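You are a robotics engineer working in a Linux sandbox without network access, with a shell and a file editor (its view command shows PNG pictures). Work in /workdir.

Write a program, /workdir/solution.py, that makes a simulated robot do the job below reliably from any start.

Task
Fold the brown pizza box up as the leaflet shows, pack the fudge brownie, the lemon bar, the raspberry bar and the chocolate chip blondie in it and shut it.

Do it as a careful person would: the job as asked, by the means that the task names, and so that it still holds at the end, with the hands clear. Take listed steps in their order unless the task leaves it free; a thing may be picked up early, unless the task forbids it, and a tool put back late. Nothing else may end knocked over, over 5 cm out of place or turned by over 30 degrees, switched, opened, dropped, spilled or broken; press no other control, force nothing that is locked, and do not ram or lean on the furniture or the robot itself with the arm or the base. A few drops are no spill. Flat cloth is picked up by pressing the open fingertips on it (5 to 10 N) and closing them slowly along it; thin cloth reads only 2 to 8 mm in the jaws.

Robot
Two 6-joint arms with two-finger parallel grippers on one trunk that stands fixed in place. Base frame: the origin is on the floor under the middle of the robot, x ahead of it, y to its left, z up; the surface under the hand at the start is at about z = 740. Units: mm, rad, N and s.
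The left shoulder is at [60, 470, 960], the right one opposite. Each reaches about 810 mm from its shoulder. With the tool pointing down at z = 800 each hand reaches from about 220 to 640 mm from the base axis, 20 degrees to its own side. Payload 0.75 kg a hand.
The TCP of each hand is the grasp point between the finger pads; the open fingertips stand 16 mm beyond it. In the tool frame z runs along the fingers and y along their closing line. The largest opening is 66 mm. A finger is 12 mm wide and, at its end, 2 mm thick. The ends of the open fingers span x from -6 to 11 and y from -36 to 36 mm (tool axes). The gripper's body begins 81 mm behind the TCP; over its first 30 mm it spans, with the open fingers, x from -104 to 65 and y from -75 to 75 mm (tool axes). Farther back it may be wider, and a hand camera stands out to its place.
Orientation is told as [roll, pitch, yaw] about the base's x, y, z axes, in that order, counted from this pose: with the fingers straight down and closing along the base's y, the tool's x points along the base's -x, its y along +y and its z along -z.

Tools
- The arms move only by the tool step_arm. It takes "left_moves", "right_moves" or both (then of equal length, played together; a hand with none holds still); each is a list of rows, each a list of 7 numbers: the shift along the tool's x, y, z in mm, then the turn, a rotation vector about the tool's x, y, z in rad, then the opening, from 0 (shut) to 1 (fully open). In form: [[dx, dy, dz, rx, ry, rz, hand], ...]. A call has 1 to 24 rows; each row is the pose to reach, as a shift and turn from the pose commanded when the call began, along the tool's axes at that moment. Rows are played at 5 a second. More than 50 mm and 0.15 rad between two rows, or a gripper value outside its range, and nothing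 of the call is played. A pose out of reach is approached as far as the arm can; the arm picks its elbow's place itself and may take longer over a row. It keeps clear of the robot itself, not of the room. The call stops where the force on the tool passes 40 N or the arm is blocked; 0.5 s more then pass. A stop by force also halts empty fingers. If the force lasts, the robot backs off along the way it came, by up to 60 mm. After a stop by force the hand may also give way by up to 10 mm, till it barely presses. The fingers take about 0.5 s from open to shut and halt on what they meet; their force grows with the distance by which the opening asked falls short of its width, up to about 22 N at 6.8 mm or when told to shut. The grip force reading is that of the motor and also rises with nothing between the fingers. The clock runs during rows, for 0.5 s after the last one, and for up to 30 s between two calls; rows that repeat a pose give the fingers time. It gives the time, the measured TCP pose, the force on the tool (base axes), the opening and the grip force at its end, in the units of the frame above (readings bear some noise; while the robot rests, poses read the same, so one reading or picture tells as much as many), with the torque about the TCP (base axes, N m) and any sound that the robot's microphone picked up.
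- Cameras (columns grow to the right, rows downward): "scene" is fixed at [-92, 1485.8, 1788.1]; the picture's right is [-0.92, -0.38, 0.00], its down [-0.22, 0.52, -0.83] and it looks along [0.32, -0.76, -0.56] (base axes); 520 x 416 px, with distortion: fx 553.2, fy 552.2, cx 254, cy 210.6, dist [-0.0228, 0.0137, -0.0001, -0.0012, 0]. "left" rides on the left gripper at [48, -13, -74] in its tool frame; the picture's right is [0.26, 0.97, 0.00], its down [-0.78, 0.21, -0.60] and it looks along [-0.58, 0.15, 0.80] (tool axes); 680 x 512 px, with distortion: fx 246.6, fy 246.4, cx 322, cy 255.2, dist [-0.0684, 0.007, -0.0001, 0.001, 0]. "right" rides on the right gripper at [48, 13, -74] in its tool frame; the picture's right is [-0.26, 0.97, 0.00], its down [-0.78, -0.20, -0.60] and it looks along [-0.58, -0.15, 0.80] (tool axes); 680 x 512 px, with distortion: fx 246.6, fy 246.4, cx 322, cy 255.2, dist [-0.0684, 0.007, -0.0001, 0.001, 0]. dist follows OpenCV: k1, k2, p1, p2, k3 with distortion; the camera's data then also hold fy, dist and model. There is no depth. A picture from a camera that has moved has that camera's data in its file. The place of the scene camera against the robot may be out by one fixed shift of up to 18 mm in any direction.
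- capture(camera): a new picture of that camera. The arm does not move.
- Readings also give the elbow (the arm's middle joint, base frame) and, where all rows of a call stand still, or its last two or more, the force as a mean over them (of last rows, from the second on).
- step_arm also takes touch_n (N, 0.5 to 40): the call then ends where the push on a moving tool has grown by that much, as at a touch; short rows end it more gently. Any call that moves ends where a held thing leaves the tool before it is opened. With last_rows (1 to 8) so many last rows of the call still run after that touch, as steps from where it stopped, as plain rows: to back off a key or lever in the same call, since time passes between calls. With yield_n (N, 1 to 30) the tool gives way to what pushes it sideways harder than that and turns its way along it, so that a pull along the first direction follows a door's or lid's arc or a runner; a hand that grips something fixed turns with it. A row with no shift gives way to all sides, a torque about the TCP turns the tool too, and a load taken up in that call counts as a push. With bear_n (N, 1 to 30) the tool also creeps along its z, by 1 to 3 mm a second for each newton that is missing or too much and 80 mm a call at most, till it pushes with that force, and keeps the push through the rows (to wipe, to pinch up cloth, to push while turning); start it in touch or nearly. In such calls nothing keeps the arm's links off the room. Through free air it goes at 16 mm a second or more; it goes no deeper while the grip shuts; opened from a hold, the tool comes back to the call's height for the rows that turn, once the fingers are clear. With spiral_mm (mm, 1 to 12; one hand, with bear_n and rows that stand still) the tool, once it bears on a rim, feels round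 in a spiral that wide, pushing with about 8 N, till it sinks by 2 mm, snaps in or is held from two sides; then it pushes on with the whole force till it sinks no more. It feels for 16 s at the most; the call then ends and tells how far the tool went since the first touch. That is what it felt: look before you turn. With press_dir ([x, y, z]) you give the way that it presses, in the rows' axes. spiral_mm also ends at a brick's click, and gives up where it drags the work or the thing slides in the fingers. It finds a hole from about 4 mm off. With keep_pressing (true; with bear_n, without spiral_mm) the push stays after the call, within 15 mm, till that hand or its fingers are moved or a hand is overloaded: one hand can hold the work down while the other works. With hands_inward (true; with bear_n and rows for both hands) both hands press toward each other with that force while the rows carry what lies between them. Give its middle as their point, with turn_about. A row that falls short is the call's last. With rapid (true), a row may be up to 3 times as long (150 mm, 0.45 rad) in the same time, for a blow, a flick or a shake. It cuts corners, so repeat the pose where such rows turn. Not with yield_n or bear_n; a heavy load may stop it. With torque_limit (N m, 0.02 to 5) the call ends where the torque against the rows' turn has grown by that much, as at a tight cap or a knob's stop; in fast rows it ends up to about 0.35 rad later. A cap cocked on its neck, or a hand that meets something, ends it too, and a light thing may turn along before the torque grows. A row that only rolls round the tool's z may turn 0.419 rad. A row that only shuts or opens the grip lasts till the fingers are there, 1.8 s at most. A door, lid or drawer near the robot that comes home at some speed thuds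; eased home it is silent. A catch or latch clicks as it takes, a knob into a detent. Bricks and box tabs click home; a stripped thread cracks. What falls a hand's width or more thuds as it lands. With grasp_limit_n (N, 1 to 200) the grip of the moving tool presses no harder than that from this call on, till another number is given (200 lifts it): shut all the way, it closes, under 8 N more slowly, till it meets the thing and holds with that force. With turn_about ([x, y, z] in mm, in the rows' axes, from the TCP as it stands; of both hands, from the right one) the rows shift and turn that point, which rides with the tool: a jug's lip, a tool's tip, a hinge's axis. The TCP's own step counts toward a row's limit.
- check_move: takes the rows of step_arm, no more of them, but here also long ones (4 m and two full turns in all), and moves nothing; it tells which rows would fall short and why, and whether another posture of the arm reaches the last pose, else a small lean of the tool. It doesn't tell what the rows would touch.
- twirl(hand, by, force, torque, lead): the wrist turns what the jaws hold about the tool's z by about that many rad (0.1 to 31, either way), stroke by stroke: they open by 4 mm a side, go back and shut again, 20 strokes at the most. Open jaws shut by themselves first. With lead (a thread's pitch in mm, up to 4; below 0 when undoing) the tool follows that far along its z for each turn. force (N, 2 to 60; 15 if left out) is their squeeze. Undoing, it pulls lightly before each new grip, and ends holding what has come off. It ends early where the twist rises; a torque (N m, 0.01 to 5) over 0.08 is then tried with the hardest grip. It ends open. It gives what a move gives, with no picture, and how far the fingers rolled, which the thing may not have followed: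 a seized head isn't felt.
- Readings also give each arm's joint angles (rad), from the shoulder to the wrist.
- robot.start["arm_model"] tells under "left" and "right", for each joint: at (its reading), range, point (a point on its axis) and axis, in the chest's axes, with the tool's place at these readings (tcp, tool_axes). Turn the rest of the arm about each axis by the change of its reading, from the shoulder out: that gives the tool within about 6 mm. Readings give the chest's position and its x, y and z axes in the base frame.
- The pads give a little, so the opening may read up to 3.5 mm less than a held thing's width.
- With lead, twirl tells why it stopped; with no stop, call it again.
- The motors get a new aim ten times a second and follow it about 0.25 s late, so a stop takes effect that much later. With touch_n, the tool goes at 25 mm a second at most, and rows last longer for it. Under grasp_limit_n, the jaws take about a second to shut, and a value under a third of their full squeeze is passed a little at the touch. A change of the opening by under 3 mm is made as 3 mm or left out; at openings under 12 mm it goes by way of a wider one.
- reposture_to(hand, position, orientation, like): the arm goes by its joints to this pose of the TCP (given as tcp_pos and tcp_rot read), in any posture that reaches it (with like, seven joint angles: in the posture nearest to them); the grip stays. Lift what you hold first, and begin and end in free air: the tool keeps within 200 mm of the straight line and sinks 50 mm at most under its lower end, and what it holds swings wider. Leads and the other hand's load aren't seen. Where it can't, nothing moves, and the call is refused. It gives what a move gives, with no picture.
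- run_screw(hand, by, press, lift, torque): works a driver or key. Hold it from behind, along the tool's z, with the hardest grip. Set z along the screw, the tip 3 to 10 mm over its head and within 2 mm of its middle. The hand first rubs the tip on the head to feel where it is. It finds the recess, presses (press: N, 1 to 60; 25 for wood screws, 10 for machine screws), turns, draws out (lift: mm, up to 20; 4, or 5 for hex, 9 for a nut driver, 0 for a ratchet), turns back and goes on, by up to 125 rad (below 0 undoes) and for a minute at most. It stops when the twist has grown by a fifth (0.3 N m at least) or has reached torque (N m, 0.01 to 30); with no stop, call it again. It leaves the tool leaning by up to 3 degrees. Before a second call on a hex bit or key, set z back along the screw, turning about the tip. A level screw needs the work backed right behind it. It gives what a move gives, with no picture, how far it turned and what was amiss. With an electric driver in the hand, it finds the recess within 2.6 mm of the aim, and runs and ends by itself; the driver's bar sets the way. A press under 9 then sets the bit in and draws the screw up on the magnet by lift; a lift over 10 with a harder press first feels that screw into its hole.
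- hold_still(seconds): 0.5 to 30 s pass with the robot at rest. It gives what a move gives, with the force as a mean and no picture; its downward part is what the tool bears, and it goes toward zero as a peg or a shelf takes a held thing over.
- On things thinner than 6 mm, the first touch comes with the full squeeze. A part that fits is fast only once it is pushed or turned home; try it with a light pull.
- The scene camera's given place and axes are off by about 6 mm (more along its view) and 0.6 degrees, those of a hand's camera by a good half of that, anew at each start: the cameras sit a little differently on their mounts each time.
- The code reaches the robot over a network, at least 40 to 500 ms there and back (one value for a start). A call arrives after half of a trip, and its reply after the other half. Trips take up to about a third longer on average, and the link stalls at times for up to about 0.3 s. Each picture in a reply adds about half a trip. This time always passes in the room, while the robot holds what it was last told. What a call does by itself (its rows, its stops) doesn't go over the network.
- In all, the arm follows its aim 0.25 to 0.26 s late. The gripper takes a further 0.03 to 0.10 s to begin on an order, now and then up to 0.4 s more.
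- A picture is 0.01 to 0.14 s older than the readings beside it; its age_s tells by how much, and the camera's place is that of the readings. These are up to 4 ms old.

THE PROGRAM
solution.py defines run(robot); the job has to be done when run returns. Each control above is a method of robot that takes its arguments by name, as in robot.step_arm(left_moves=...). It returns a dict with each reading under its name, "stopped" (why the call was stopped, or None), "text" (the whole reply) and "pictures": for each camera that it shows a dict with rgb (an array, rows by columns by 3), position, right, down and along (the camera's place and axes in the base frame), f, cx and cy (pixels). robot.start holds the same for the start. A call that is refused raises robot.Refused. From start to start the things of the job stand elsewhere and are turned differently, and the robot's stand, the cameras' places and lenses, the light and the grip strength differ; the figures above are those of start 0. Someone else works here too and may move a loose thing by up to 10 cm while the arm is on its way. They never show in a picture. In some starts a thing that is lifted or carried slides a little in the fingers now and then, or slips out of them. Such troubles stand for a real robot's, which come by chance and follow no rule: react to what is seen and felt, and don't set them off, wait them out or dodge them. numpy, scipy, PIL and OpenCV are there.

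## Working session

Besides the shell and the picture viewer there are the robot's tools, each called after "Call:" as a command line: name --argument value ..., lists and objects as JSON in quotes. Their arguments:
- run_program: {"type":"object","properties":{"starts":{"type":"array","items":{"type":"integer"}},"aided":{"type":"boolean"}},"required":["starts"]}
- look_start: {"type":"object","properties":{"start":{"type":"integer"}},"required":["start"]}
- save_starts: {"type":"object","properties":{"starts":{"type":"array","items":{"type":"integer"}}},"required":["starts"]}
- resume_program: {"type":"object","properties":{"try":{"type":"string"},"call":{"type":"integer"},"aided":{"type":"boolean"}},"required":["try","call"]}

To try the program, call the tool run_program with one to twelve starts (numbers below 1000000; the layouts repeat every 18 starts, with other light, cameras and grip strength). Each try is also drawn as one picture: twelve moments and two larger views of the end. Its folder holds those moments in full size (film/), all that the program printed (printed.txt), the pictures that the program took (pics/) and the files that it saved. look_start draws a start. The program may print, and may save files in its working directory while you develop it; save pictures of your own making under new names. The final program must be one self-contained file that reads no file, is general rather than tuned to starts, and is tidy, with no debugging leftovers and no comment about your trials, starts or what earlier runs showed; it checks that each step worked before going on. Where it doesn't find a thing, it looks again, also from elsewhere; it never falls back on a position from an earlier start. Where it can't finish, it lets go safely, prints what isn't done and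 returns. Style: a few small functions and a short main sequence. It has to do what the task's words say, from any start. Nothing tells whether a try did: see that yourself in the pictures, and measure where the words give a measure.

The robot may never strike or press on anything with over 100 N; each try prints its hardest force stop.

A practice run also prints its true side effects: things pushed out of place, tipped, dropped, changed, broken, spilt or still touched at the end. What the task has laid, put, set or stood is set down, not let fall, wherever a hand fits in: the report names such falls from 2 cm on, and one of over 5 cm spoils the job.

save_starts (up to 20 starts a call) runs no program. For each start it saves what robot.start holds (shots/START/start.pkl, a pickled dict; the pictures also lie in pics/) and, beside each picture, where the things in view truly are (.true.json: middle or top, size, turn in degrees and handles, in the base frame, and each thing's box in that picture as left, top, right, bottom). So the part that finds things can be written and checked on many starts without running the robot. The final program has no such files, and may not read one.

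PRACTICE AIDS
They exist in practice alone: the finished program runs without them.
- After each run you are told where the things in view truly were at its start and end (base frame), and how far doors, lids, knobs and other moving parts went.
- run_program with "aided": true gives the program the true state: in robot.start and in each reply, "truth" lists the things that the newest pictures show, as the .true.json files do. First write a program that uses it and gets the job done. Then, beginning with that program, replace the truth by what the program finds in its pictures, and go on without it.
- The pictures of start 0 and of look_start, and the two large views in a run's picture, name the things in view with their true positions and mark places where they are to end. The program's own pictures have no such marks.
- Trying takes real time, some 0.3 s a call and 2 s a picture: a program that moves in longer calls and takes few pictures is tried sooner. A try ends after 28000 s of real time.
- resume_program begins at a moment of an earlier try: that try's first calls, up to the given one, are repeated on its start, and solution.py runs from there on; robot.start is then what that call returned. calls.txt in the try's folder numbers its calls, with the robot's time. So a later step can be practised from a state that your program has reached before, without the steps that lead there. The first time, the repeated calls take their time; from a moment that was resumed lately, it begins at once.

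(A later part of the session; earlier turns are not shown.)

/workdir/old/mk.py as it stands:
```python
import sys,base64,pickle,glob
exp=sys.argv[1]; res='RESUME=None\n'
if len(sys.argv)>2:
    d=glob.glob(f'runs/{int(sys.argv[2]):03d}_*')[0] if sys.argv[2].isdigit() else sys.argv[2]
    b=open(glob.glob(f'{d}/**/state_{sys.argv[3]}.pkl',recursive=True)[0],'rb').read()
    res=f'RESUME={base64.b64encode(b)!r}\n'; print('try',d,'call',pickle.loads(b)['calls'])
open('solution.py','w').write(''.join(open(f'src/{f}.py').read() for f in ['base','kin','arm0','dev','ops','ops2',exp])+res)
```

```bash
cd /workdir && cat src/blank.py src/survey.py src/view.py; cat mk.py dry.py
```

```text
# ---------------------------------------------------------------- the blank
# Its own frame: x toward the right wall, y toward the lid, z up from the table.
CARD = 2.7


def panel_list():
    """(name, parent, outline laid flat); outlines run anticlockwise and begin with their crease."""
    def mirrored(points, sx, sy=1):
        points = np.array(points, float) * [sx, sy]
        return points if sx * sy > 0 else np.roll(points[::-1], 2, 0)

    def strip(y0, half0, y1, half1):
        return np.sign(y1 - y0) * np.array([(-half0, 0), (half0, 0), (half1, 0), (-half1, 0)]) \
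            + np.outer([y0, y0, y1, y1], [0, 1])

    wall = [(91.4, 93.3), (91.4, -93.3), (144.5, -93.3), (144.5, 93.3)]
    ear = [(94.8, 93.3), (142.7, 93.3), (142.7, 134), (133, 153.8), (94.8, 153.8)]
    wing = [(85.6, 326.6), (85.6, 156.6), (95.6, 157.8), (107.8, 167.8), (121, 185.6), (130.8, 205), (130.8, 305.6)]
    tab = [(66.5, -208.6), (33, -208.6), (34, -211.3), (65.5, -211.3)]
    panels = [('floor', None, strip(-96.5, 91.4, 96.7, 91.4)),
              ('front', 'floor', strip(-96.5, 93, -149.7, 93)),
              ('top', 'front', strip(-149.7, 91, -156.3, 90)),
              ('inner', 'top', strip(-156.3, 88.9, -208.6, 85.3)),
              ('back', 'floor', strip(96.7, 91.4, 149.7, 91.4)),
              ('lid', 'back', strip(149.7, 85.6, 331.8, 85.6)),
              ('flap', 'lid', strip(331.8, 82, 377.6, 70))]
    for side, sx in (('left', -1), ('right', 1)):
        panels += [(side, 'floor', mirrored(wall, sx)),
                   (side + ' front ear', side, mirrored(ear, sx, -1)),
                   (side + ' back ear', side, mirrored(ear, sx)),
                   (side + ' wing', 'lid', mirrored(wing, sx)),
                   (side + ' tab', 'inner', mirrored(tab, sx))]
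    return panels


class Blank:
    """The panels as a tree of hinges, with points along their edges and on their faces."""

    def __init__(self):
        self.names, parents, self.outlines = zip(*panel_list())
        count = len(self.names)
        self.parent = [self.names.index(p) if p else -1 for p in parents]
        self.hinge = np.array([[*o[0], CARD / 2] for o in self.outlines])
        self.axis = np.array([unit([*(o[1] - o[0]), 0]) for o in self.outlines])
        self.moves = np.eye(count, dtype=bool)
        for i in range(1, count):
            self.moves[:, i] |= self.moves[:, self.parent[i]]
        self.sides = np.zeros((count, 3, 7))
        edges = []
        for i, outline in enumerate(self.outlines):
            for k, (a, b) in enumerate(zip(outline, np.roll(outline, -1, 0))):
                along, steps = unit(b - a), int(norm(b - a) / 6)
                out = np.array([along[1], -along[0]])
                self.sides[i, :, k] = [*out, -out @ a]
                edges += [(i, *(a + (b - a) * (j + 0.5) / steps), CARD / 2, *out, 0) for j in range(steps)]
        edges = np.array(edges)
        self.owner, self.point, self.out = edges[:, 0].astype(int), edges[:, 1:4], edges[:, 4:]
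        beside = self.flat_panel(self.point + 0.5 * self.out)
        self.crease = np.where(beside < 0, -1, np.maximum(beside, self.owner))
        grid = np.mgrid[-140:141:14, -203:378:14, 0:1].reshape(3, -1).T + CARD / 2 * Z
        owner = self.flat_panel(grid)
        self.face, self.face_owner = grid[owner >= 0], owner[owner >= 0]

    def within(self, xy):
        """Whether points (panel, point, 2) lie within their panel's outline."""
        return (xy @ self.sides[:, :2] + self.sides[:, 2:]).max(2) <= 0

    def flat_panel(self, points):
        inside = self.within(points[None, :, :2])
        return np.where(inside.any(0), inside.argmax(0), -1)

    def frames(self, base, angles):
        """Where each panel is, for the floor's pose and the creases' angles (degrees)."""
        turns = Rot.from_rotvec(self.axis * np.radians(angles)[:, None]).as_matrix()
        frames = [base]
        for i in range(1, len(self.names)):
            frames.append(frames[self.parent[i]] @ pose(self.hinge[i] - turns[i] @ self.hinge[i], turns[i]))
        return np.array(frames)

    def hits(self, frames, eye, points):
        """How far along each ray from the eye (1 at its point) it meets each panel; inf where it misses."""
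        origin = (eye - frames[:, None, :3, 3]) @ frames[:, :3, :3]
        rays = (points - eye) @ frames[:, :3, :3]
        far = (CARD / 2 - origin[..., 2]) / (rays[..., 2] + 1e-9)
        return np.where(self.within(origin[..., :2] + far[..., None] * rays[..., :2]) & (far > 0), far, np.inf)


def placed(frames, owner, points, shift=1):
    return np.einsum('nij,nj->ni', frames[owner, :3, :3], points) + shift * frames[owner, :3, 3]


# ---------------------------------------------------------------- calibrating the arms on the flat blank
# Fingertip place over the blank's middle (x, y, z), then tilt, its heading and spin.
SURVEY = {'left': [(10, 210, 250, 20, -60, 20), (-30, 230, 160, 40, 100, 130), (10, -20, 180, 50, 60, -160),
                   (-100, -90, 140, 35, 0, 10), (-130, 110, 240, 45, -140, -170), (60, -20, 140, 40, -100, 150)],
          'right': [(-140, -150, 140, 45, 90, -40), (-90, -260, 150, 30, 20, 110), (-50, -260, 200, 60, 80, 40),
                    (-130, -220, 160, 40, 140, -160), (-50, -320, 240, 55, 80, -180)]}
ASIDE = {'left': at([350, 520, 1040], DOWN), 'right': at([350, -330, 1040], DOWN)}


def sight_flat(view, base, span, swing):
    """Where the flat blank lies for a camera whose place is in doubt, and how surely; None if it is not found."""
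    flat = np.zeros(len(BLANK.names))
    base = slide_to_fit([view], base, flat, span, swing)
    base, _, sureness, share = fit_edges([view], base, flat, flat, flat + 0.01, [30, 30, 30, 5, 5, 5], (14, 9, 6, 3, 2, 2))
    return (base, sureness[:6, :6]) if share > 0.62 else None


def calibrate(arms, sights, base):
    """Fit both arms' errors and the blank's place to the sights; tells how far each sight is from agreeing."""
    def chains(x):
        return {arm: Chain(*arm.model, error * ARM_ERROR) for arm, error in zip(arms, x[3:].reshape(2, -1))}

    def misfit(x):
        true, lying = chains(x), base @ pose([*x[:2], 0], turn(Z, x[2]))
        return np.array([weight @ offset(inv(arm.camera(true[arm], q) @ seen) @ lying) for arm, q, seen, weight in sights])

    x = least_squares(lambda x: np.r_[np.arcsinh(misfit(x).ravel() / 2) * 2, x[3:]], np.zeros(69), method='lm').x
    for arm, chain in chains(x).items():
        arm.true = chain
    return base @ pose([*x[:2], 0], turn(Z, x[2])), norm(misfit(x), axis=1)


def survey(arms, box):
    """Look at the blank from many sides, to learn where it and the hands truly are. Gives the pictures."""
    arms[1].travel(ASIDE['right'])
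    for _ in range(3):
        scene = View(arms[0].robot.capture(camera='scene')['pictures']['scene'], 'scene')
        box.base = slide_to_fit([scene], on_table(430, 220, 0), box.angles, 240, 48)
        middle = np.r_[np.clip(box.base[:2, 3], (370, 150), (450, 290)), TABLE]
        views, sights = [], []
        for arm in arms:
            for T in [at(middle + place[:3], leaning(*place[3:])) for place in SURVEY[arm.hand]] + [ASIDE[arm.hand]]:
                arm.travel(T)
                arm.go(arm.T)
                view = arm.view()
                views.append((arm, view))
                found = T is not ASIDE[arm.hand] and (sight_flat(view, box.base, 30, 6) or sight_flat(view, box.base, 130, 30))
                if found:
                    doubt = inv(found[1]) + np.diag([0.15] * 3 + [0.02] * 3) ** 2
                    sights.append((arm, view.q, inv(view.T) @ found[0], np.linalg.cholesky(inv(doubt)).T))
        while len(sights) >= 9:
            box.base, misfit = calibrate(arms, sights, box.base)
            print('misfit', misfit)  #D
            if misfit.max() < 8:
                for arm, view in views:
                    view.T = arm.camera(arm.true, view.q)
                return [view for _, view in views]
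            del sights[misfit.argmax()]
    raise Trouble('the flat box is not found')


# ---------------------------------------------------------------- pictures
BLANK = Blank()
FINGERS = [np.array([(-2, -0.42), (-0.27, -0.35), (-0.26, -0.2), (-0.73, 0.75), (-1.3, 1.5), (-2, 1.5)]),
           np.array([(0.33, -0.2), (1.05, 0.13), (2, 0.2), (2, 1.5), (0.7, 1.5), (0.35, 0.8), (0.22, -0.08)])]


def camera_pose(picture):
    return pose(picture['position'], nearest_rotation(np.c_[picture['right'], picture['down'], picture['along']]))


class View:
    """One picture, freed of its distortion, as maps of what matters for finding card."""

    def __init__(self, picture, camera):
        self.camera = camera
        self.K = np.array([[picture['f'], 0, picture['cx']], [0, picture['f'], picture['cy']], [0, 0, 1.]])
        lens = self.K + np.diag([0, picture['fy'] - picture['f'], 0])
        self.rgb = cv2.undistort(picture['rgb'].astype(np.float32), lens, np.array(picture['dist']), None, self.K)
        self.T = camera_pose(picture)
        pale = (self.rgb.min(2) > 0.72 * self.rgb.max(2)) & (self.rgb[..., 1] > 110)
        self.rgb /= np.median(self.rgb[pale], 0)
        logs = np.log(cv2.GaussianBlur(self.rgb, (0, 0), 0.8) + 0.04)
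        self.warm, self.grey, self.blue = logs[..., 0] - logs[..., 2], logs[..., 1], self.rgb[..., 2]
        hue = (logs[..., 0] - logs[..., 1]) / np.maximum(self.warm, 0.05)
        self.card = np.clip((self.warm - 0.2) / 0.2, 0, 1) * (abs(hue - 0.38) < 0.2)
        hidden = cv2.morphologyEx((self.rgb.max(2) < 0.22).astype(np.uint8), cv2.MORPH_OPEN, np.ones((7, 7)))
        for outline in FINGERS if camera != 'scene' else []:
            corners = outline * [1 if camera == 'left' else -1, 1] * self.K[0, 0] + self.K[:2, 2]
            cv2.fillPoly(hidden, [corners.astype(np.int32)], 1)
        self.clear = 1. - cv2.dilate(hidden, np.ones((7, 7)), borderValue=1)
        self.vote = ((self.card - (self.warm < 0.2)) * self.clear)[::2, ::2]

    def pixels(self, points):
        seen = (points - self.T[:3, 3]) @ self.T[:3, :3]
        return seen[..., :2] / np.maximum(seen[..., 2:], 1) * self.K[0, 0] + self.K[:2, 2]

    def rays(self, pixels):
        flat = (pixels - self.K[:2, 2]) / self.K[0, 0]
        return flat @ self.T[:3, :2].T + self.T[:3, 2]

    @staticmethod
    def read(image, pixels):
        return map_coordinates(image, [pixels[..., 1], pixels[..., 0]], order=1)

    def cover(self, frames):
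        """How many pixels of card the box's silhouette covers, less those of the table."""
        mask = np.zeros(self.vote.shape, np.uint8)
        for frame, outline in zip(frames, BLANK.outlines):
            corners = self.pixels(xf(frame, np.c_[outline, np.full(len(outline), CARD / 2)]))
            cv2.fillConvexPoly(mask, (corners.clip(-4000, 4000) * 4).astype(np.int32), 1, shift=3)
        return 4 * self.vote[mask > 0].sum()

    def edges(self, frames, angles, chosen):
        """Of the chosen edge points those in sight: (index, place, pixel, outward normal, against the table?)."""
        index = np.flatnonzero(chosen)
        owner, eye = BLANK.owner[index], self.T[:3, 3]
        point, out = placed(frames, owner, BLANK.point[index]), placed(frames, owner, BLANK.out[index], 0)
        face, crease = frames[owner, :3, 2], BLANK.crease[index]
        side = unit(np.cross(np.cross(face, out), point - eye))
        side *= np.where((side * out).sum(1) < 0, -1, 1)[:, None]
        pixel = self.pixels(point)
        normal = unit(side @ self.T[:3, :2])
        rim = point + CARD / 2 * np.where(crease[:, None] < 0, np.sign((side * face).sum(1))[:, None] * face, side)
        beyond = eye + self.rays(self.pixels(rim) + 3 * normal)
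        outline = np.isinf(BLANK.hits(frames, eye, beyond).min(0))
        covered = (1 - BLANK.hits(frames, eye, point).min(0)) * norm(point - eye, axis=1) > 5
        keep = ~covered & (self.read(self.clear, pixel) > 0.99) & (outline | (crease < 0) | (abs(angles[crease]) > 30))
        keep &= ~outline | (self.read(self.grey, self.pixels(rim) + 7 * normal) > -0.55)
        point = np.where(outline[:, None], rim, point)[keep]
        return index[keep], point, self.pixels(point), normal[keep], outline[keep]

    def strength(self, pixel, normal, outline, reach):
        """How much it looks like the edge (0 to 1) at each half pixel along each normal."""
        steps = np.arange(-reach - 3, reach + 3.1, 0.5)
        along = np.array([-2.5, 0, 2.5])[:, None, None, None] * (normal @ [[0, 1], [-1, 0]])[:, None]
        line = pixel[:, None] + steps[:, None] * normal[:, None]
        blue, grey = (self.read(image, line + along).mean(0) for image in (self.blue, self.grey))
        warm, clear = self.read(self.warm, line), self.read(self.clear, line)

        def rise(values, half):
            return values[:, 6 + half:values.shape[1] - 6 + half] - values[:, 6 - half:values.shape[1] - 6 - half]

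        against = rise(blue, 2).clip(0) / 0.25 * np.clip(-rise(warm, 5) / 0.25, 0, 1)
        shade = sum(abs(rise(np.roll(grey, k, 1), 2)) for k in (-3, -1, 1, 3)) / 4 / 0.12
        value = np.where(outline[:, None], against, shade) * clear[:, 6:-6]
        return steps[6:-6], value / (1 + value)

    def matches(self, frames, angles, chosen, reach):
        """Edge points in sight with the offset (pixels) of the edge found near each, and its strength."""
        index, point, pixel, normal, outline = self.edges(frames, angles, chosen)
        steps, value = self.strength(pixel, normal, outline, reach)
        best = (value * (1 - 0.4 * (steps / reach) ** 2)).argmax(1)
        top = value[np.arange(len(best)), best]
        peak = (value - 0.75 * top[:, None]).clip(0) * (abs(steps - steps[best, None]) < 2.2)
        return index, point, normal, outline, peak @ steps / (peak.sum(1) + 1e-9), top


import sys,base64,pickle,glob,os
PARTS=['geo','blank','view','arm','box','survey','room','hands','front','lid','bars','job']
src=''.join(open(f'src/{f}.py').read() for f in PARTS if os.path.exists(f'src/{f}.py'))
if sys.argv[1]=='final':
    open('solution.py','w').write(open('src/head.py').read()+''.join(l for l in src.splitlines(True) if not l.rstrip().endswith('#D')).rstrip()+'\n'); sys.exit()
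res='RESUME=None\n'
if len(sys.argv)>2:
    d=glob.glob(f'runs/{int(sys.argv[2]):03d}_*')[0] if sys.argv[2].isdigit() else glob.glob('runs/'+sys.argv[2]+'*')[0]
    b=open(glob.glob(f'{d}/**/state_{sys.argv[3]}.pkl',recursive=True)[0],'rb').read()
    res=f'RESUME={base64.b64encode(b)!r}\n'; print('try',d,'call',pickle.loads(b)['calls'])
open('solution.py','w').write(src+open('src/dev.py').read()+open(f'src/{sys.argv[1]}.py').read()+res)
"""python dry.py : runs the built solution.py (with RESUME) against a kinematic mock; prints reach/wrist margins."""
import sys,numpy as np
G={'__name__':'sol'}; exec(open('solution.py').read(),G); globals().update({k:G[k] for k in ('pose','Rot','DOWN','inv','xf','Z','norm')})
class Mock:
    Refused=type('Refused',(Exception,),{}); start={}; t=0; worst={}
    def reply(s,text=''):
        r=dict(stopped=None,text=text,time_s=s.t)
        for a in (G['L'],G['R']):
            T=a.told.tool(a.q); h=a.hand
            r.update({h+'_tcp_pos':T[:3,3],h+'_tcp_rot':Rot.from_matrix(T[:3,:3]@DOWN).as_euler('xyz'),h+'_joint angles':np.insert(a.q,2,0),h+'_contact_force':-a.force_asked,h+'_moment':np.zeros(3),h+'_finger_gap':a.opening or 41})
            if s.last.get(h) is None or norm(s.last[h]-a.q)>1e-4:
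                s.last[h]=a.q.copy()
                if '-v' in sys.argv: print(f'  {h[0]} tip',xf(inv(G['box'].base)@a.T,(0,0,16)).round(),'wrist',xf(a.T,(0,0,-200)).round(),'q',np.degrees(a.q).round())
        return r
    last={}
    def step_arm(s,**k):
        rows=k.get('left_moves') or k.get('right_moves'); s.t+=len(rows)*0.2+0.7
        assert len(rows)<=24
        return s.reply('click' if 'click' in sys.argv and len(rows)==24 else '')
    def reposture_to(s,**k): s.t+=3; return s.reply()
    def hold_still(s,seconds): s.t+=seconds; return s.reply()
    def capture(s,camera): return {}
G['Arm'].view=lambda s:None
G['Box'].locate=lambda s,*a:True
G['compare']=lambda *a:None
G['trace']=lambda *a:None
G['mark']=lambda n:print('mark',n,Mock.t)
G['run'](Mock())
```

```bash
cd /workdir && sed -n 86,112p old/ops2.py; sed -n 160,215p old/ops2.py; cat runs/076_start0/printed.txt | cut -c1-260 | tail -50
```

```text
def lidpt(beta,theta,rho,off=0,x=0):
    p=beta+theta; return np.array([x,96.7+53*cos(beta)+rho*cos(p)+off*sin(p),1.35+53*sin(beta)+rho*sin(p)-off*cos(p)])
def pin(point,N=15,turn_by=-24,tilt=64):
    B=boxpose(); p=xf(B,point); d=-toward(R,p); yaw=np.degrees(np.arctan2(d[1],d[0]))+turn_by; d=np.array([cos(yaw),sin(yaw),0])
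    P=lambda s,z: lean(R,p+s*d+z*Z,tilt,yaw=yaw,local=(11,0,TIP))
    travel(R,P(-20,90)); R.air(P(0,45),g=0); R.air(P(16,14),v=20); R.go(P(16,-2),v=3); R.extra=np.zeros(3)
    for i in range(2): push(R,[(P(16,-4),0)]*3,-N*Z,(15,0,0))
    st('pin',R); return P
def unpin(P):
    R.load=None; R.go(P(16,14),v=5); R.air(P(-20,60)); R.air(P(-110,140))
def sweep_ear(A,sx,sy,start,peak=155,wait=25):
    B=boxpose(); c=np.array([sx*91.4,sy*93.3,0]); Rt=lean(A,xf(B,c),5)[:3,:3]
    P=lambda a,z: at(xf(B,c+42*(sy*Y*cos(a)-sx*X*sin(a))+z*Z),Rt,(2,0,TIP))
    A.air(P(start-30,100),g=0,grasp_limit_n=200); A.sync(); A.air(P(start-30,32),v=15)
    A.follow([(P(a,32),0) for a in np.arange(start-30,peak-13,6)]+[(P(peak-14,32),0)]*2); st('in'); ROBOT.hold_still(seconds=wait)
    A.follow([(P(a,32),0) for a in np.arange(peak-14,60,-10)]); rise(A,70); st('free')
def lift_lid(A,top=72,rho=90):
    h=[-85.6,149.7+rho,0]; over(A,h,-X); B=boxpose(); O,f=frame(A,B,h,-X); th=now('lid')
    A.air(O(0,70,0,0),g=40/66); A.sync(); A.air(O(0,22,0,0),v=12); A.go(A.T,g=0,hold=5,grasp_limit_n=8); T=A.T
    def at_angle(b): return pose(xf(B,lidpt(b,0,rho,-29))-xf(B,lidpt(0,0,rho,-29)))@T
    H=lambda b: about(xf(at_angle(b),(0,0,8)),B[:3,0],b*0.5)@at_angle(b)
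    for a,b in ((0,30),(30,top),(top,42)):
        A.follow([(H(u),0) for u in np.linspace(a,b,10)[1:]]); st(f'lift{b}')
        if b==top: ROBOT.hold_still(seconds=10)
    A.go(A.T,g=0.4,hold=1); A.air(A.T@pose([0,0,-70]),v=15); st('free')
def pusher(A,B,beta,theta,rho,z=0):
    p=beta+theta; q=lidpt(beta,theta,rho,2)
    for z in (75,62,55): R.go(poke(B,[0,-70,z],62),v=4); st(f'z{z}',R)
    ROBOT.hold_still(seconds=20); L.air(L.T@pose([0,0,-50]),g=1,v=6); st('L off'); rise(L,100); R.air(poke(B,[0,-90,120],62),v=6); st('up',R)
    see('scene',True); ROBOT.hold_still(seconds=30); see('scene',True); st('later')
def hook(B,x,y,z,gap,tilt=60,finger=-1):
    return at(xf(B,[x,y,z]),B[:3,:3]@axes([0,sin(tilt),-cos(tilt)],Z),(2,finger*gap/2,TIP))
def fs(tag):
    truth(quiet=True); f,t,i=now('front wall'),now('wall top'),now('inner wall'); B=boxpose()
    tab=chain(f,0,0)*0+np.array([0,1.35])+sum(l*np.array([cos(d),sin(d)]) for l,d in((53.2,f),(6.6,f+t),(55,f+t+i)))
    print(f'{tag:8s}',f,t,i,'tab',tab,'box',TRUTH['box']['centre'],TRUTH['box']['yaw'],TRUTH['box']['tilt'],'Rtip',xf(inv(B)@R.read,(0,0,TIP))[1:],'RF',R.F.round(),'LF',L.F.round(),'gap',L.gap)
def settle(A,T,g=None,tol=1.0,**k):
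    for i in range(4):
        A.air(T,g,**k); e=xf(A.read,(0,0,TIP))-xf(T,(0,0,TIP)); print('   settle',e)
        if norm(e)<tol: break
def wall_up(xr=-60,xl=52):
    over(L,[xr,10,0],-Y); B=boxpose(); psi=now('front wall'); st('look')
    O,f=frame(L,B,[xr,10,2.7],-Y)
    L.air(O(0,60,0,0),g=0,grasp_limit_n=200); L.sync(); L.air(O(0,8,0,0),v=15); L.go(O(0,2,0,0),v=4); L.extra=np.zeros(3)
    for i in range(2): push(L,[(O(0,0,0,0),0)]*2,-16*Z,(0,0,TIP))
    fs('pinned'); H=lambda y,z,t=64: hook(B,xr,y,z,0,t); Yb=B[:3,1]
    R.air(R.T,g=0,grasp_limit_n=200); travel(R,H(-190,80)); settle(R,H(-150,40),v=15); fs('near')
    for y,z in ((-125,40),(-110,44),(-98,46)): R.go(H(y,z),v=3); fs(f'y{y}')
    ROBOT.hold_still(seconds=10)
    R.go(H(-101,56,67),v=3); settle(R,H(-100,68,69),v=3,tol=1.5); fs('above'); R.go(H(-90,68,69),v=3); fs('in'); R.go(H(-81,67,69),v=3); fs('in')
    if R.F@Yb<-18: return
    R.extra=np.zeros(3); mark('v')
    for N in (8,16,23,29,32):
        push(R,[(H(-81,62,69),0)]*3,-N*Z+0.3*N*Yb,(0,0,5)); fs(f'N{N}')
    if now('front wall')<85: return
    L.load=None; L.go(O(0,12,0,0),v=4); L.air(O(0,100,0,0),g=50/66); fs('unpinned'); see('scene',True); mark('u')
    O,f=frame(L,B,[xl,-96.5,0],-Y); pt=(0,-20*f,TIP)
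    L.air(O(4,100,0,50)); look(); O,f=frame(L,boxpose(),[xl,-96.5,0],-Y); L.air(O(4,80,0,50),v=10); k0=(4,80,50)
    for k1 in [(4,62,50),(3,50,48),(3,40,43),(2.5,30,37),(2,20,24),(2,15,16),(2,15,13),(2,15,10),(2,15,7)]:
        L.load=(-2*Z,pt); L.follow([(O(x,z,0,d),d/66) for x,z,d in np.linspace(k0,k1,6)[1:]],grasp_limit_n=14); k0=k1; fs(f'{k1[1]} {k1[2]}')
        if 'click' in LAST['text']: break
        push(R,[(H(-81,60,69),0)]*2,-32*Z+8*Yb,(0,0,5))
        if 'click' in LAST['text']: break
    fs('end'); R.load=None; R.go(H(-81,80,69),v=4); R.air(H(-190,130)); fs('R off')
    L.load=None; L.go(L.T,g=1,hold=2); fs('open'); rise(L,90); look(); st('free')
look    e [0 0 0] F [ 3 -2 -2] gap 66.0 box [409 229 742] -7 0 lfe=85 ls=87 fw=50 lbe=69 iw=71 rs=89 rbe=81 rfe=86
pinned  e [1 0 1] F [ 0  2 32] gap 0.0 box [409 229 741] -7 0 lfe=85 ls=87 fw=50 lbe=69 iw=71 rs=89 rbe=81 rfe=86
travel [0.94, 0.62, 1.8, 2.09, 0.5, -0.85] [ -3.9   0.1 -11.3]
near    e [0 0 0] F [-2 -4  3] gap 36.0 box [409 229 741] -7 0 lfe=85 ls=87 fw=50 lbe=69 iw=71 rs=89 rbe=81 rfe=86
y-125   e [ 1  1 -1] F [-2 -4  2] gap 36.0 box [409 229 741] -7 0 lfe=86 ls=86 fw=61 lbe=69 wt=1 iw=88 rs=89 rbe=81 rfe=87
y-110   e [ 1 -1 -2] F [-2 -6  3] gap 36.2 box [409 229 741] -7 0 lfe=88 ls=86 fw=75 lbe=69 wt=1 iw=87 rs=89 rbe=81 rfe=88
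y-98    e [ 2 -3 -5] F [ -3 -10   2] gap 36.7 box [409 229 741] -7 0 lfe=90 ls=86 fw=90 lbe=69 wt=1 iw=87 rs=89 rbe=81 rfe=90
down    e [ 3 -1  4] F [ -8 -23  13] gap 36.4 box [410 231 741] -7 0 lfe=93 ls=86 fw=91 lbe=69 wt=1 iw=87 rs=89 rbe=81 rfe=94
press   e [ 1 -3 -8] F [ 0  0 12] gap 38.3 box [410 231 741] -7 0 lfe=89 ls=86 fw=88 lbe=69 wt=6 iw=123 rs=89 rbe=81 rfe=89
press   e [ 1 -3 -9] F [ 2  1 13] gap 38.4 box [410 231 741] -7 0 lfe=89 ls=87 fw=88 lbe=69 wt=6 iw=124 rs=89 rbe=81 rfe=89
press   e [ 1 -2 -9] F [ 3 -1 13] gap 38.8 box [410 231 741] -7 0 lfe=89 ls=87 fw=88 lbe=69 wt=6 iw=125 rs=89 rbe=81 rfe=90
unpinned e [0 0 0] F [-1  1 -2] gap 50.3 box [410 231 742] -7 0 lfe=89 ls=87 fw=88 lbe=69 wt=6 iw=126 rs=89 rbe=81 rfe=90
== mark u 685
62      e [-1  0 -3] F [0 0 1] gap 50.3 box [409 231 742] -7 0 lfe=89 ls=87 fw=88 lbe=69 wt=6 iw=126 rs=89 rbe=81 rfe=90
47      e [-2 -1 -4] F [0 0 1] gap 47.3 box [409 231 742] -7 0 lfe=89 ls=87 fw=88 lbe=69 wt=6 iw=126 rs=89 rbe=81 rfe=90
30      e [-1 -1  0] F [-4  5  4] gap 38.6 box [409 231 742] -6 1 lfe=89 ls=88 fw=88 lbe=69 wt=6 iw=129 bw=-1 rs=89 rbe=81 rfe=90
20      e [ 0 -1  5] F [-7  6 10] gap 25.0 box [409 230 747] -7 3 lfe=90 ls=89 fw=90 lbe=69 wt=16 iw=136 bw=-2 rs=89 rbe=81 rfe=90
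14      e [ 0 -3  4] F [-7  4  9] gap 15.6 box [410 229 753] -7 7 lfe=90 ls=89 fw=90 lbe=69 wt=44 iw=126 bw=-2 rs=89 rbe=81 rfe=90
13      e [ 1 -3  3] F [-2  2  6] gap 12.4 box [410 228 754] -7 8 lfe=90 ls=89 fw=90 lbe=69 wt=52 iw=123 bw=-2 rs=90 rbe=81 rfe=90
   ! ['stopped in row 5 (right hand): the held thing left the tool; the commanded pose is now the measured one']
R up    e [0 0 0] F [ 1  2 -2] gap 0.0 box [413 228 742] -9 0 lfe=90 ls=89 fw=90 lbe=69 wt=55 iw=121 rs=90 rbe=81 rfe=90
== mark sq 697
touch   e [ 7  3 16] F [ -2 -11  12] gap 0.0 box [415 233 742] -8 0 lfe=90 ls=89 fw=90 lbe=69 wt=55 iw=121 rs=90 rbe=81 rfe=90
N12     e [6 1 6] F [-1 -5 16] gap 0.0 box [414 236 742] -7 0 lfe=90 ls=89 fw=90 lbe=69 wt=56 iw=121 rs=90 rbe=81 rfe=90
N20     e [6 1 6] F [ 1 -4 19] gap 0.0 box [414 236 742] -7 0 lfe=90 ls=89 fw=90 lbe=69 wt=57 iw=120 rs=90 rbe=81 rfe=90
   ! ['stopped in row 3 (left hand): the held thing left the tool; the commanded pose is now the measured one']
N26     e [0 0 0] F [0 0 0] gap 0.0 box [413 237 742] -7 0 lfe=90 ls=89 fw=90 lbe=69 wt=59 iw=120 rs=90 rbe=81 rfe=90
   ! ['stopped in row 5 (right hand): the force on the tool passed its limit at 43 N (the readings are from after the stop); the commanded pose is now the measured one']
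   ! ['stopped in row 5 (right hand): the force on the tool passed its limit at 49 N (the readings are from after the stop); the commanded pose is now the measured one']
N31     e [0 0 0] F [0 1 2] gap 0.0 box [413 236 743] -7 1 lfe=90 ls=89 fw=90 lbe=69 wt=61 iw=119 bw=-1 rs=90 rbe=81 rfe=90
   ! ['stopped in row 5 (right hand): the force on the tool passed its limit at 53 N (the readings are from after the stop); the commanded pose is now the measured one']
   ! ['stopped in row 5 (right hand): the force on the tool passed its limit at 48 N (the readings are from after the stop); the commanded pose is now the measured one']
N35     e [0 0 0] F [ 0  0 -1] gap 0.0 box [412 235 742] -7 0 lfe=90 ls=89 fw=90 lbe=69 wt=64 iw=116 rs=90 rbe=81 rfe=90
   ! ['stopped in row 4 (right hand): the force on the tool passed its limit at 54 N (the readings are from after the stop); the commanded pose is now the measured one']
   ! ['stopped in row 5 (right hand): the force on the tool passed its limit at 51 N (the readings are from after the stop); the commanded pose is now the measured one']
N35     e [0 0 0] F [0 2 4] gap 0.0 box [412 235 743] -6 1 lfe=90 ls=89 fw=90 lbe=69 wt=76 iw=104 bw=-1 rs=90 rbe=81 rfe=90
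R off   e [ 4  5 -2] F [-1  0  1] gap 8.4 box [412 235 742] -6 0 lfe=90 ls=89 fw=90 lbe=69 wt=74 iw=106 rs=90 rbe=81 rfe=90
open    e [ 5  5 -2] F [-1  1  0] gap 65.5 box [412 230 742] -7 0 lfe=89 ls=89 fw=84 lbe=69 wt=44 iw=90 rs=90 rbe=81 rfe=90
free    e [0 0 0] F [ 0 -1 -3] gap 65.5 box [412 235 742] -6 0 lfe=86 ls=89 fw=52 lbe=69 wt=38 iw=81 rs=89 rbe=81 rfe=90
```

```bash
cd /workdir && for r in 097_start3 097_start0 098_start12; do echo $r; tail -22 runs/$r/printed.txt | cut -c1-420; done
```

```text
097_start3
   ! 627 ['stopped in row 5 (left hand): the force on the tool passed its limit at 40 N (the readings are from after the stop); the commanded pose is now the measured one']
     z20[g24 F7 ]
   ! 628 ["right hand out of reach, approached as far as the arm can: row 2 (row 2: the arm would meet the robot's body; short by 10.0 mm and 0.017 rad)"]
     R[g0 F23 ]
   ! 629 ['stopped in row 5 (left hand): the force on the tool passed its limit at 40 N (the readings are from after the stop); the commanded pose is now the measured one']
     z15[g16 F7 ]
   ! 630 ["right hand out of reach, approached as far as the arm can: row 2 (row 2: the arm would meet the robot's body; short by 9.0 mm and 0.017 rad)"]
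     R[g0 F24 ] z15[g12 F29 ]
   ! 632 ["right hand out of reach, approached as far as the arm can: row 1 (row 1: the arm would meet the robot's body; short by 31.0 mm and 0.052 rad)"]
     R[g0 F22 ] z15[g10 F27 ]
   ! 634 ["right hand out of reach, approached as far as the arm can: row 1 (row 1: the arm would meet the robot's body; short by 42.0 mm and 0.07 rad)"]
     R[g0 F22 ] z15[g7 F27 ]
   ! 636 ["right hand out of reach, approached as far as the arm can: row 1 (row 1: the arm would meet the robot's body; short by 12.0 mm and 0.017 rad)"]
     R[g0 F22 ] z15[g12 F19 ]
   ! 638 ["right hand out of reach, approached as far as the arm can: row 1 (row 1: the arm would meet the robot's body; short by 26.0 mm and 0.035 rad)"]
     R[g0 F21 ] z15[g9 F22 ]
   ! 640 ["right hand out of reach, approached as far as the arm can: row 1 (row 1: the arm would meet the robot's body; short by 13.0 mm and 0.017 rad)"]
     R[g0 F21 ] z15[g11 F28 ]
   ! 642 ["right hand out of reach, approached as far as the arm can: row 1 (row 1: the arm would meet the robot's body; short by 13.0 mm and 0.017 rad)"]
     R[g0 F21 ]
651 1235s  [430 238] -5 sh0.88 err [ 2.3 -2.5] 0.5 fr48(52) to48(1) in45(88) le89 lfe90 lbe75 ri91 rfe81(87) rbe81
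TROUBLE once
097_start0
     R[g0 F5 ] z30[g37 F26 ba-4]
   ! 702 ["right hand out of reach, approached as far as the arm can: row 1 (row 1: the arm would meet the robot's body; short by 47.0 mm and 0.07 rad)"]
     R[g0 F6 ] z20[g24 F24 ]
   ! 704 ["right hand out of reach, approached as far as the arm can: row 1 (row 1: the arm would meet the robot's body; short by 19.0 mm and 0.035 rad)"]
     R[g0 F6 ] z15[g17 F26 fr45,ba-2,to-0,in122]
   ! 706 ["right hand out of reach, approached as far as the arm can: row 1 (row 1: the arm would meet the robot's body; short by 19.0 mm and 0.035 rad)"]
     R[g0 F5 ] z15[g13 F25 ]
   ! 708 ["right hand out of reach, approached as far as the arm can: row 1 (row 1: the arm would meet the robot's body; short by 20.0 mm and 0.035 rad)"]
     R[g0 F5 ] z15[g10 F4 lfe84,fr7,ri89,to10,in155,rfe83]
   ! 710 ["right hand out of reach, approached as far as the arm can: row 1 (row 1: the arm would meet the robot's body; short by 20.0 mm and 0.035 rad)"]
     R[g0 F6 ] z15[g8 F3 fr2,to8]
   ! 712 ["right hand out of reach, approached as far as the arm can: row 1 (row 1: the arm would meet the robot's body; short by 20.0 mm and 0.035 rad)"]
     R[g0 F6 ] z15[g13 F0 ]
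   ! 714 ["right hand out of reach, approached as far as the arm can: row 1 (row 1: the arm would meet the robot's body; short by 27.0 mm and 0.052 rad)"]
     R[g0 F6 ] z15[g10 F3 to6]
   ! 716 ["right hand out of reach, approached as far as the arm can: row 1 (row 1: the arm would meet the robot's body; short by 20.0 mm and 0.035 rad)"]
     R[g0 F5 ] z15[g7 F4 ]
   ! 718 ["right hand out of reach, approached as far as the arm can: row 1 (row 1: the arm would meet the robot's body; short by 19.0 mm and 0.035 rad)"]
     R[g0 F6 ]
727 1404s LOST [343 158] 4 sh0.52 err [  4.4 -68.4] -0.2 fr80(20) to70(2) in90(93) le85(90) lfe86 lbe87 ri88 rfe85(81) rbe82
730 1410s  [346 200] 5 sh0.70 err [  7.2 -25.9] 0.6 fr103(20) to133(2) in99(93) le87(90) lfe83 lbe84 ri94(89) rfe83(81) rbe82
== mark lock 730 1410s
098_start12
== mark front 625 1168s
   plan 0.2 3.2 [450. 240.] -5 -1
628 1174s  [455 264] -6 sh0.95 err [ 0.4 -0. ] 0.6 fr52 to4 in77(80) le78 lfe82 lbe85 ri77 rfe79 rbe83
     wall[g2 F1 le92,lfe89]
639 1188s  [454 242] -4 sh0.94 err [1. 0.] 0.4 fr52 to3 in78 le92 lfe88 lbe84 ri77 rfe79 rbe83
642 1192s  [453 243] -4 sh0.91 err [0.3 1. ] 0.5 fr51 to3 in79 le94 lfe88 lbe84 ri78 rfe76 rbe80
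     wall[g2 F-0 ri92,rfe89]
== mark square 649 1204s
652 1207s  [451 241] -3 sh0.96 err [ 1.  -0.3] 0.0 fr51 to2 in81 le93 lfe90 lbe84 ri91 rfe76(88) rbe84
     touch[g0 F3 ] f59[g0 F4 fr57,in90] f67[g0 F3 fr59,in100] f75[g0 F4 fr50,to4,in117] f83[g0 F9 ] f91[g0 F13 ] N13[g0 F16 lfe103,fr53,rfe103] N20[g0 F17 lfe106,rfe105] N27[g0 F27 ] N32[g0 F31 ]
== mark raised 673 1236s
     z62[g50 F2 lfe110,rfe108] R[g0 F33 ] z50[g49 F12 lfe108,rfe106] R[g0 F34 lfe106,rfe104] z40[g41 F21 lfe103,rfe102] R[g0 F34 ] z30[g36 F30 ] R[g0 F33 ]
   ! 684 ['stopped in row 4 (left hand): the force on the tool passed its limit at 41 N (the readings are from after the stop); the commanded pose is now the measured one']
     z20[g32 F6 ] R[g0 F18 ] z15[g24 F29 ] R[g0 F28 ]
   ! 688 ['stopped in row 5 (left hand): the force on the tool passed its limit at 40 N (the readings are from after the stop); the commanded pose is now the measured one']
     z15[g29 F3 ] R[g0 F26 lfe98,rfe98] z15[g23 F27 ] R[g0 F38 ] z15[g23 F18 ] R[g0 F36 ] z15[g23 F25 ] R[g0 F36 ] z15[g22 F27 ] R[g0 F36 ] z15[g23 F14 ] R[g0 F34 ] z15[g22 F22 ] R[g0 F36 ] z15[g22 F24 ] R[g0 F36 lfe100]
   ! 704 ['stopped in row 3 (right hand): the force on the tool passed its limit at 42 N (the readings are from after the stop); the commanded pose is now the measured one']
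     z15[g20 F6 lfe89,fr46,rfe89] R[g0 F33 fr44] z15[g18 F18 ] R[g0 F35 ]
   ! 708 ['stopped in row 5 (right hand): the force on the tool passed its limit at 40 N (the readings are from after the stop); the commanded pose is now the measured one']
     z15[g18 F4 fr40] R[g0 F34 fr34,in123] z15[g22 F9 ] R[g0 F34 ] z15[g16 F17 ] R[g0 F35 ] z15[g16 F20 ] R[g0 F35 ]
725 1448s  [470 244] -9 sh0.85 err [ 1.4 -0.8] 0.7 fr30 to18(2) in97(84) le91 lfe88 lbe84 ri88 rfe78(82) rbe85(82)
TROUBLE once
```

```bash
cd /workdir && sed -n 46,82p old/ops2.py; for r in 062 063 064 065 066; do echo == $r; cut -c1-200 runs/${r}_start0/printed.txt | tail -24; done
```

```text
        w=53.2*cos(psi)+max(0,6.6*cos(psi+now('wall top')))+1.35
        stroke(A,'front wall',hinge,-Y,60,psi,94,w=w,wait=25,a_end=46 if psi<15 else 38,axial=psi>15)
def square(A,sx,to=None):
    hinge=[sx*91.4,0,0]; out=sx*X; over(A,hinge,out); B=boxpose(); O,f=frame(A,B,hinge,out)
    A.air(O(4,70,0,0),g=50/66); A.air(O(4,24,0,0),v=12)
    A.go(O(-2,24,5,0),g=0,hold=5,grasp_limit_n=8); A.go(O(-2,23,5,0),hold=1); st('square')
    if to: slide(A,B,place(B,*to))
    A.go(A.T,g=0.4,hold=1); rise(A,70)
def roll(A,r=41,x0=48):
    hinge=[x0,-96.5,0]
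    O,f=frame(A,boxpose(),hinge,-Y); A.air(O(20,160,0,0),g=1,grasp_limit_n=200); look(); st('look')
    B=boxpose(); O,f=frame(A,B,hinge,-Y); psi,up=now('front wall'),now('inner wall')+now('wall top')
    p=chain(psi,up,r+2); n=np.array([sin(psi+up),-cos(psi+up)]); a=-20
    A.air(O(*(p+12*n+[0,35]),a,62,-1),g=62/66); A.sync(); A.air(O(*(p+8*n),a,62,-1),v=10)
    k0=(*(p+8*n),a,62); pt=(0,-24*f,TIP)
    keys=[(*(p+n),a,62),(2,77,a,62),(-13,70,a,60),(-28,63,a,49),(-41,57,-15,46),(-52,48,-6,42),(-47,38,0,37),(-41,31,0,30),(-34,24,0,23),(-27,17,0,16),(-21,12,0,9)]
    for i,k1 in enumerate(keys):
        if i and k1[1]>keys[0][1]-3: continue
        A.load=(-(0,0,1,1,2,2,2,3,3,3,3)[i]*Z,pt)
        A.follow([(O(x,z,a,g,-1),g/66) for x,z,a,g in np.linspace(k0,k1,6)[1:]]); k0=k1; st(f'{k1[1]:.0f}')
        if A.F[2]>22: raise RuntimeError('blocked')
    A.go(A.T,g=0,hold=5); st('hold')
def lean(A,p,tilt,yaw=None,local=(0,0,TIP)):
    d=-toward(A,p) if yaw is None else np.array([cos(yaw),sin(yaw),0]); z=d*sin(tilt)-Z*cos(tilt)
    return at(p,axes(z,np.cross(Z,d)),local)
def seat(yaw=62):
    look(); B=boxpose(); P=lambda y,z: lean(R,xf(B,[-68,-96.5+y,z]),60,yaw=TRUTH["box"]["yaw"]+yaw,local=(11,0,TIP))
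    R.air(P(-60,170),g=0); R.sync(); R.air(P(-20,90)); R.air(P(20,72),v=12); st('near',R); see('right',True); see('scene',True)
    L.go(L.T,g=0,hold=3,grasp_limit_n=10)
    R.go(P(20,55),v=3); R.extra=np.zeros(3); st('touch',R)
    for N in (10,18,24,29,33):
        for i in range(2): push(R,[(P(20,55),0)]*3,-N*Z,(15,0,0))
        st(f'N{N}',R)
        if now('wall top')>80: break
    R.load=None; R.go(P(20,75),v=4); R.air(P(-60,170)); st('R off')
    L.load=None; L.go(L.T,g=1,hold=2); st('open'); rise(L,90); look(); st('free')
def carry(A,to):
== 062
86      e [ 1 -1  3] F [ 7 -8 -1] gap 62.0 box [409 229 742] -7 0 lfe=85 ls=87 fw=50 lbe=69 iw=71 rs=89 rbe=81 rfe=86
77      e [ 1 -2  3] F [ 6 -7  0] gap 62.0 box [409 230 742] -7 0 lfe=85 ls=87 fw=50 lbe=69 iw=86 rs=89 rbe=81 rfe=86
70      e [ 1 -2  2] F [ 5 -7  0] gap 58.9 box [409 231 742] -7 0 lfe=85 ls=86 fw=56 lbe=69 wt=2 iw=97 rs=89 rbe=81 rfe=87
63      e [ 1 -3  3] F [ 5 -6 -1] gap 49.0 box [410 240 742] -6 0 lfe=85 ls=86 fw=58 lbe=69 wt=3 iw=104 rs=89 rbe=81 rfe=87
57      e [ 2 -3  2] F [ 4 -5  1] gap 46.2 box [411 248 742] -6 0 lfe=88 ls=86 fw=62 lbe=69 wt=3 iw=110 rs=89 rbe=81 rfe=87
48      e [ 1 -5  5] F [ 4 -5  2] gap 42.6 box [411 249 741] -6 0 lfe=99 ls=89 fw=74 lbe=69 wt=4 iw=112 rs=89 rbe=81 rfe=88
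38      e [ 5 -2 10] F [1 0 7] gap 39.8 box [413 248 741] -6 0 lfe=89 ls=90 fw=77 lbe=69 wt=4 iw=117 rs=90 rbe=81 rfe=89
31      e [ 9 -4 17] F [-5  8 18] gap 38.3 box [416 245 741] -5 0 lfe=89 ls=90 fw=77 lbe=69 wt=4 iw=118 rs=90 rbe=81 rfe=89
24      e [11 -2 24] F [-8 10 23] gap 37.8 box [418 242 741] -5 0 lfe=89 ls=90 fw=78 lbe=69 wt=3 iw=119 rs=90 rbe=81 rfe=89
Traceback (most recent call last):
  File "solution.py", line 158, in run
    main()
    ~~~~^^
  File "solution.py", line 391, in main
    roll(L); slide(L,boxpose(),place(boxpose(),405,200,-4)); mark('sq'); seat(); mark('ro')
    ~~~~^^^
  File "solution.py", line 374, in roll
    if A.F[2]>22: raise RuntimeError('blocked')
                  ^^^^^^^^^^^^^^^^^^^^^^^^^^^^^
RuntimeError: blocked
== 063
near    e [0 0 0] F [-2 -3  3] gap 0.0 box [414 237 741] -7 0 lfe=90 ls=91 fw=90 lbe=69 wt=60 iw=119 rs=91 rbe=81 rfe=90
touch   e [-1  5 11] F [-3 -2  8] gap 0.0 box [414 237 741] -7 0 lfe=90 ls=91 fw=90 lbe=69 wt=60 iw=119 rs=91 rbe=81 rfe=90
N10     e [-9  5 -6] F [-3  4 10] gap 0.0 box [414 237 742] -7 0 lfe=90 ls=91 fw=90 lbe=69 wt=61 iw=119 rs=91 rbe=81 rfe=90
N18     e [-9  5 -6] F [-3  6 20] gap 0.0 box [414 237 742] -7 0 lfe=90 ls=91 fw=90 lbe=69 wt=61 iw=119 rs=91 rbe=81 rfe=90
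N24     e [-9  5 -6] F [-4  4 27] gap 0.0 box [413 236 742] -7 0 lfe=90 ls=91 fw=90 lbe=69 wt=61 iw=119 rs=91 rbe=81 rfe=90
N29     e [-9  5 -7] F [-4  2 30] gap 0.0 box [413 236 742] -7 0 lfe=90 ls=91 fw=90 lbe=69 wt=61 iw=118 rs=91 rbe=81 rfe=90
N33     e [-9  5 -7] F [-3  3 32] gap 0.0 box [413 236 742] -7 0 lfe=90 ls=91 fw=90 lbe=69 wt=65 iw=115 rs=91 rbe=81 rfe=90
R off   e [ 2 -5  0] F [ 2 -2 27] gap 8.6 box [413 236 741] -7 0 lfe=90 ls=91 fw=90 lbe=69 wt=65 iw=115 rs=91 rbe=81 rfe=90
open    e [-1 -8  0] F [ 0 -2  8] gap 65.6 box [414 250 741] -7 0 lfe=90 ls=91 fw=90 lbe=69 wt=49 iw=116 rs=91 rbe=81 rfe=90
free    e [0 0 0] F [-1  1 -2] gap 66.0 box [412 241 742] -7 0 lfe=86 ls=89 fw=52 lbe=69 wt=34 iw=85 rs=90 rbe=81 rfe=90
== mark ro 714
== 064
look    e [0 0 0] F [-3  4 -2] gap 66.0 box [376 185 742] -5 0 lfe=72 ls=74 lbe=69 rs=73 rbe=82 rfe=82
  stroke b4 a-2:1,g65,F14/25 a12:9,g64,F15/26 a24:15,g63,F14/27 a36:16,g61,F12/25 a46:13,g58,F11/26 a46:2,g64,F-1/11
rest    e [0 0 0] F [-1  0 -2] gap 66.0 box [405 205 742] -5 0 lfe=71 ls=74 lbe=69 wt=2 iw=18 rs=73 rbe=82 rfe=81
inner won
== 065
near    e [0 0 0] F [-7 -5  4] gap 0.0 box [415 237 741] -8 0 lfe=90 ls=91 fw=90 lbe=69 wt=60 iw=119 rs=91 rbe=81 rfe=90
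light   e [ 2 -3  0] F [1 1 2] gap 8.4 box [415 238 742] -8 0 lfe=90 ls=91 fw=90 lbe=69 wt=60 iw=119 rs=91 rbe=81 rfe=90
light   e [ 2 -1  0] F [0 3 7] gap 8.8 box [417 237 742] -7 0 lfe=90 ls=91 fw=90 lbe=69 wt=60 iw=119 rs=91 rbe=81 rfe=90
touch   e [-6  9 18] F [-10  -3  12] gap 0.0 box [418 237 741] -7 0 lfe=90 ls=91 fw=90 lbe=69 wt=60 iw=119 rs=91 rbe=81 rfe=90
N10     e [-6  9 18] F [-10   0  16] gap 0.0 box [418 237 741] -7 0 lfe=90 ls=91 fw=90 lbe=69 wt=60 iw=119 rs=91 rbe=81 rfe=90
N18     e [-6  9 17] F [-10  -2  18] gap 0.0 box [418 237 741] -7 0 lfe=90 ls=91 fw=90 lbe=69 wt=60 iw=119 rs=91 rbe=81 rfe=90
N24     e [-7  9 15] F [-8  2 24] gap 0.0 box [418 237 741] -7 0 lfe=90 ls=91 fw=90 lbe=69 wt=60 iw=119 rs=91 rbe=81 rfe=90
N28     e [-8  9 13] F [-9  4 28] gap 0.0 box [418 237 741] -7 0 lfe=90 ls=91 fw=90 lbe=69 wt=60 iw=119 rs=91 rbe=81 rfe=90
N31     e [-9  9  9] F [-9  6 31] gap 0.0 box [418 237 741] -7 0 lfe=90 ls=91 fw=90 lbe=69 wt=60 iw=119 rs=91 rbe=81 rfe=90
   ! ['stopped in row 3 (right hand): the force on the tool passed its limit at 48 N (the readings are from after the stop); the commanded pose is now the measured one']
N34     e [0 0 0] F [0 0 3] gap 0.0 box [420 237 742] -7 0 lfe=90 ls=91 fw=90 lbe=69 wt=65 iw=115 rs=91 rbe=81 rfe=90
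hold    e [0 0 0] F [0 0 3] gap 0.0 box [420 237 742] -7 0 lfe=90 ls=91 fw=90 lbe=69 wt=65 iw=115 rs=91 rbe=81 rfe=90
== mark pr 712
   ! ['stopped in row 4 (right hand): the arm was blocked; the commanded pose is now the measured one']
R off   e [0 0 0] F [-2 -2  1] gap 0.0 box [418 236 742] -5 0 lfe=90 ls=91 fw=90 lbe=69 wt=61 iw=119 rs=91 rbe=81 rfe=90
L       e [ 7 -2  1] F [-1  1  0] gap 8.9 box [418 236 742] -5 0 lfe=90 ls=91 fw=90 lbe=69 wt=61 iw=119 rs=91 rbe=81 rfe=90
open    e [ 7 -2  1] F [-1  0  0] gap 66.0 box [417 233 742] -5 0 lfe=90 ls=89 fw=57 lbe=69 wt=33 iw=87 rs=90 rbe=81 rfe=90
free    e [0 0 0] F [ 0  1 -3] gap 66.0 box [416 239 742] -6 0 lfe=86 ls=89 fw=52 lbe=69 wt=33 iw=87 rs=90 rbe=81 rfe=90
== 066
near    e [0 0 0] F [-5 -4  4] gap 0.0 box [413 236 742] -7 0 lfe=90 ls=91 fw=90 lbe=69 wt=60 iw=119 rs=91 rbe=81 rfe=90
light 90.5 60.5 119.1 tab [-6.14, 2.75] gap 8.4 R [ 1.5  0.3 -0.2] [-3.3 -3.8  3. ] L [-1.7  3.2  6.1] 90.0 90.0
touch 90.5 60.4 119.1 tab [-6.23, 2.76] gap 8.6 R [-2.5  6.4 13. ] [-4.9 -0.3  8. ] L [-0.8  2.6  4.1] 90.0 90.0
gap12 90.2 59.4 117.0 tab [-9.14, 2.99] gap 12.0 R [-4.1  3.3 -5.1] [-5.   0.8  9.8] L [1.8 0.2 1.1] 90.0 90.0
 N32 89.7 69.9 107.0 tab [-9.17, 1.95] gap 12.2 R [-4.7  3.3 -6.6] [-4.2  1.3 36.3] L [ 1.8 -0.6 -0.3] 90.0 90.0
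 N34 89.7 69.9 107.0 tab [-9.17, 1.95] gap 12.2 R [-4.6  3.4 -6.6] [-4.3  1.2 35.2] L [0.9 0.3 0.1] 90.0 90.0
 N35 89.7 69.9 107.0 tab [-9.17, 1.95] gap 12.2 R [-4.5  3.5 -6.6] [-5.6  1.8 35.6] L [ 0.6 -0.3 -0.1] 90.0 90.0
gap11 90.2 66.4 113.5 tab [-6.15, 2.17] gap 9.2 R [-1.7  2.2 -5.7] [-3.7  1.4  5.9] L [ 1.3 -1.6  0.4] 90.0 90.0
 N32 90.0 70.3 109.8 tab [-6.12, 1.77] gap 8.5 R [-2.2  0.3 -6.7] [-0.1  8.2 32.7] L [ 2.4 -2.6 -2.7] 90.0 90.0
 N34 90.0 70.8 109.4 tab [-6.04, 1.72] gap 8.5 R [-2.4  0.8 -6.9] [ 0.  11.1 34.7] L [ 1.8 -2.7 -1.6] 90.0 90.0
 N35 89.9 71.7 108.4 tab [-6.17, 1.63] gap 8.5 R [-2.6  0.6 -7. ] [ 0.1  7.9 35.7] L [ 2.3 -3.  -1.9] 90.0 90.0
gap10 90.0 67.7 111.4 tab [-6.97, 2.06] gap 10.3 R [-0.6 -0.9 -5.6] [-1.3  4.4  3.8] L [ 0.6 -0.3 -0.7] 90.0 90.0
   ! ['heard: click, click']
 N32 89.5 91.2 89.2 tab [-6.23, -0.53] gap 10.1 R [-1.5 -0.5 -8.7] [ 0.1  7.2 30. ] L [ 1.4 -2.7 -0.7] 90.0 90.0
hold 89.5 91.2 89.2 tab [-6.23, -0.53] gap 10.1 R [-1.5 -0.5 -8.7] [ 0.1  7.2 30. ] L [ 1.4 -2.7 -0.7] 90.0 90.0
== mark pr 721
R off 89.6 94.9 85.6 tab [-6.11, -0.97] gap 10.0 R [ 0.  0. -0.] [ 1.7  3.8 -1.9] L [0.9 0.3 0.1] 90.0 90.0
open 89.5 93.2 86.0 tab [-7.38, -0.75] gap 66.0 R [-0.4 -1.5 -0.4] [ 0.5  3.7 -3.1] L [-1.2 -0.2  0. ] 90.0 90.0
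free    e [0 0 0] F [ 0  1 -3] gap 66.0 box [416 235 742] -3 0 lfe=90 ls=91 fw=90 lbe=69 wt=93 iw=86 rs=91 rbe=81 rfe=90
```

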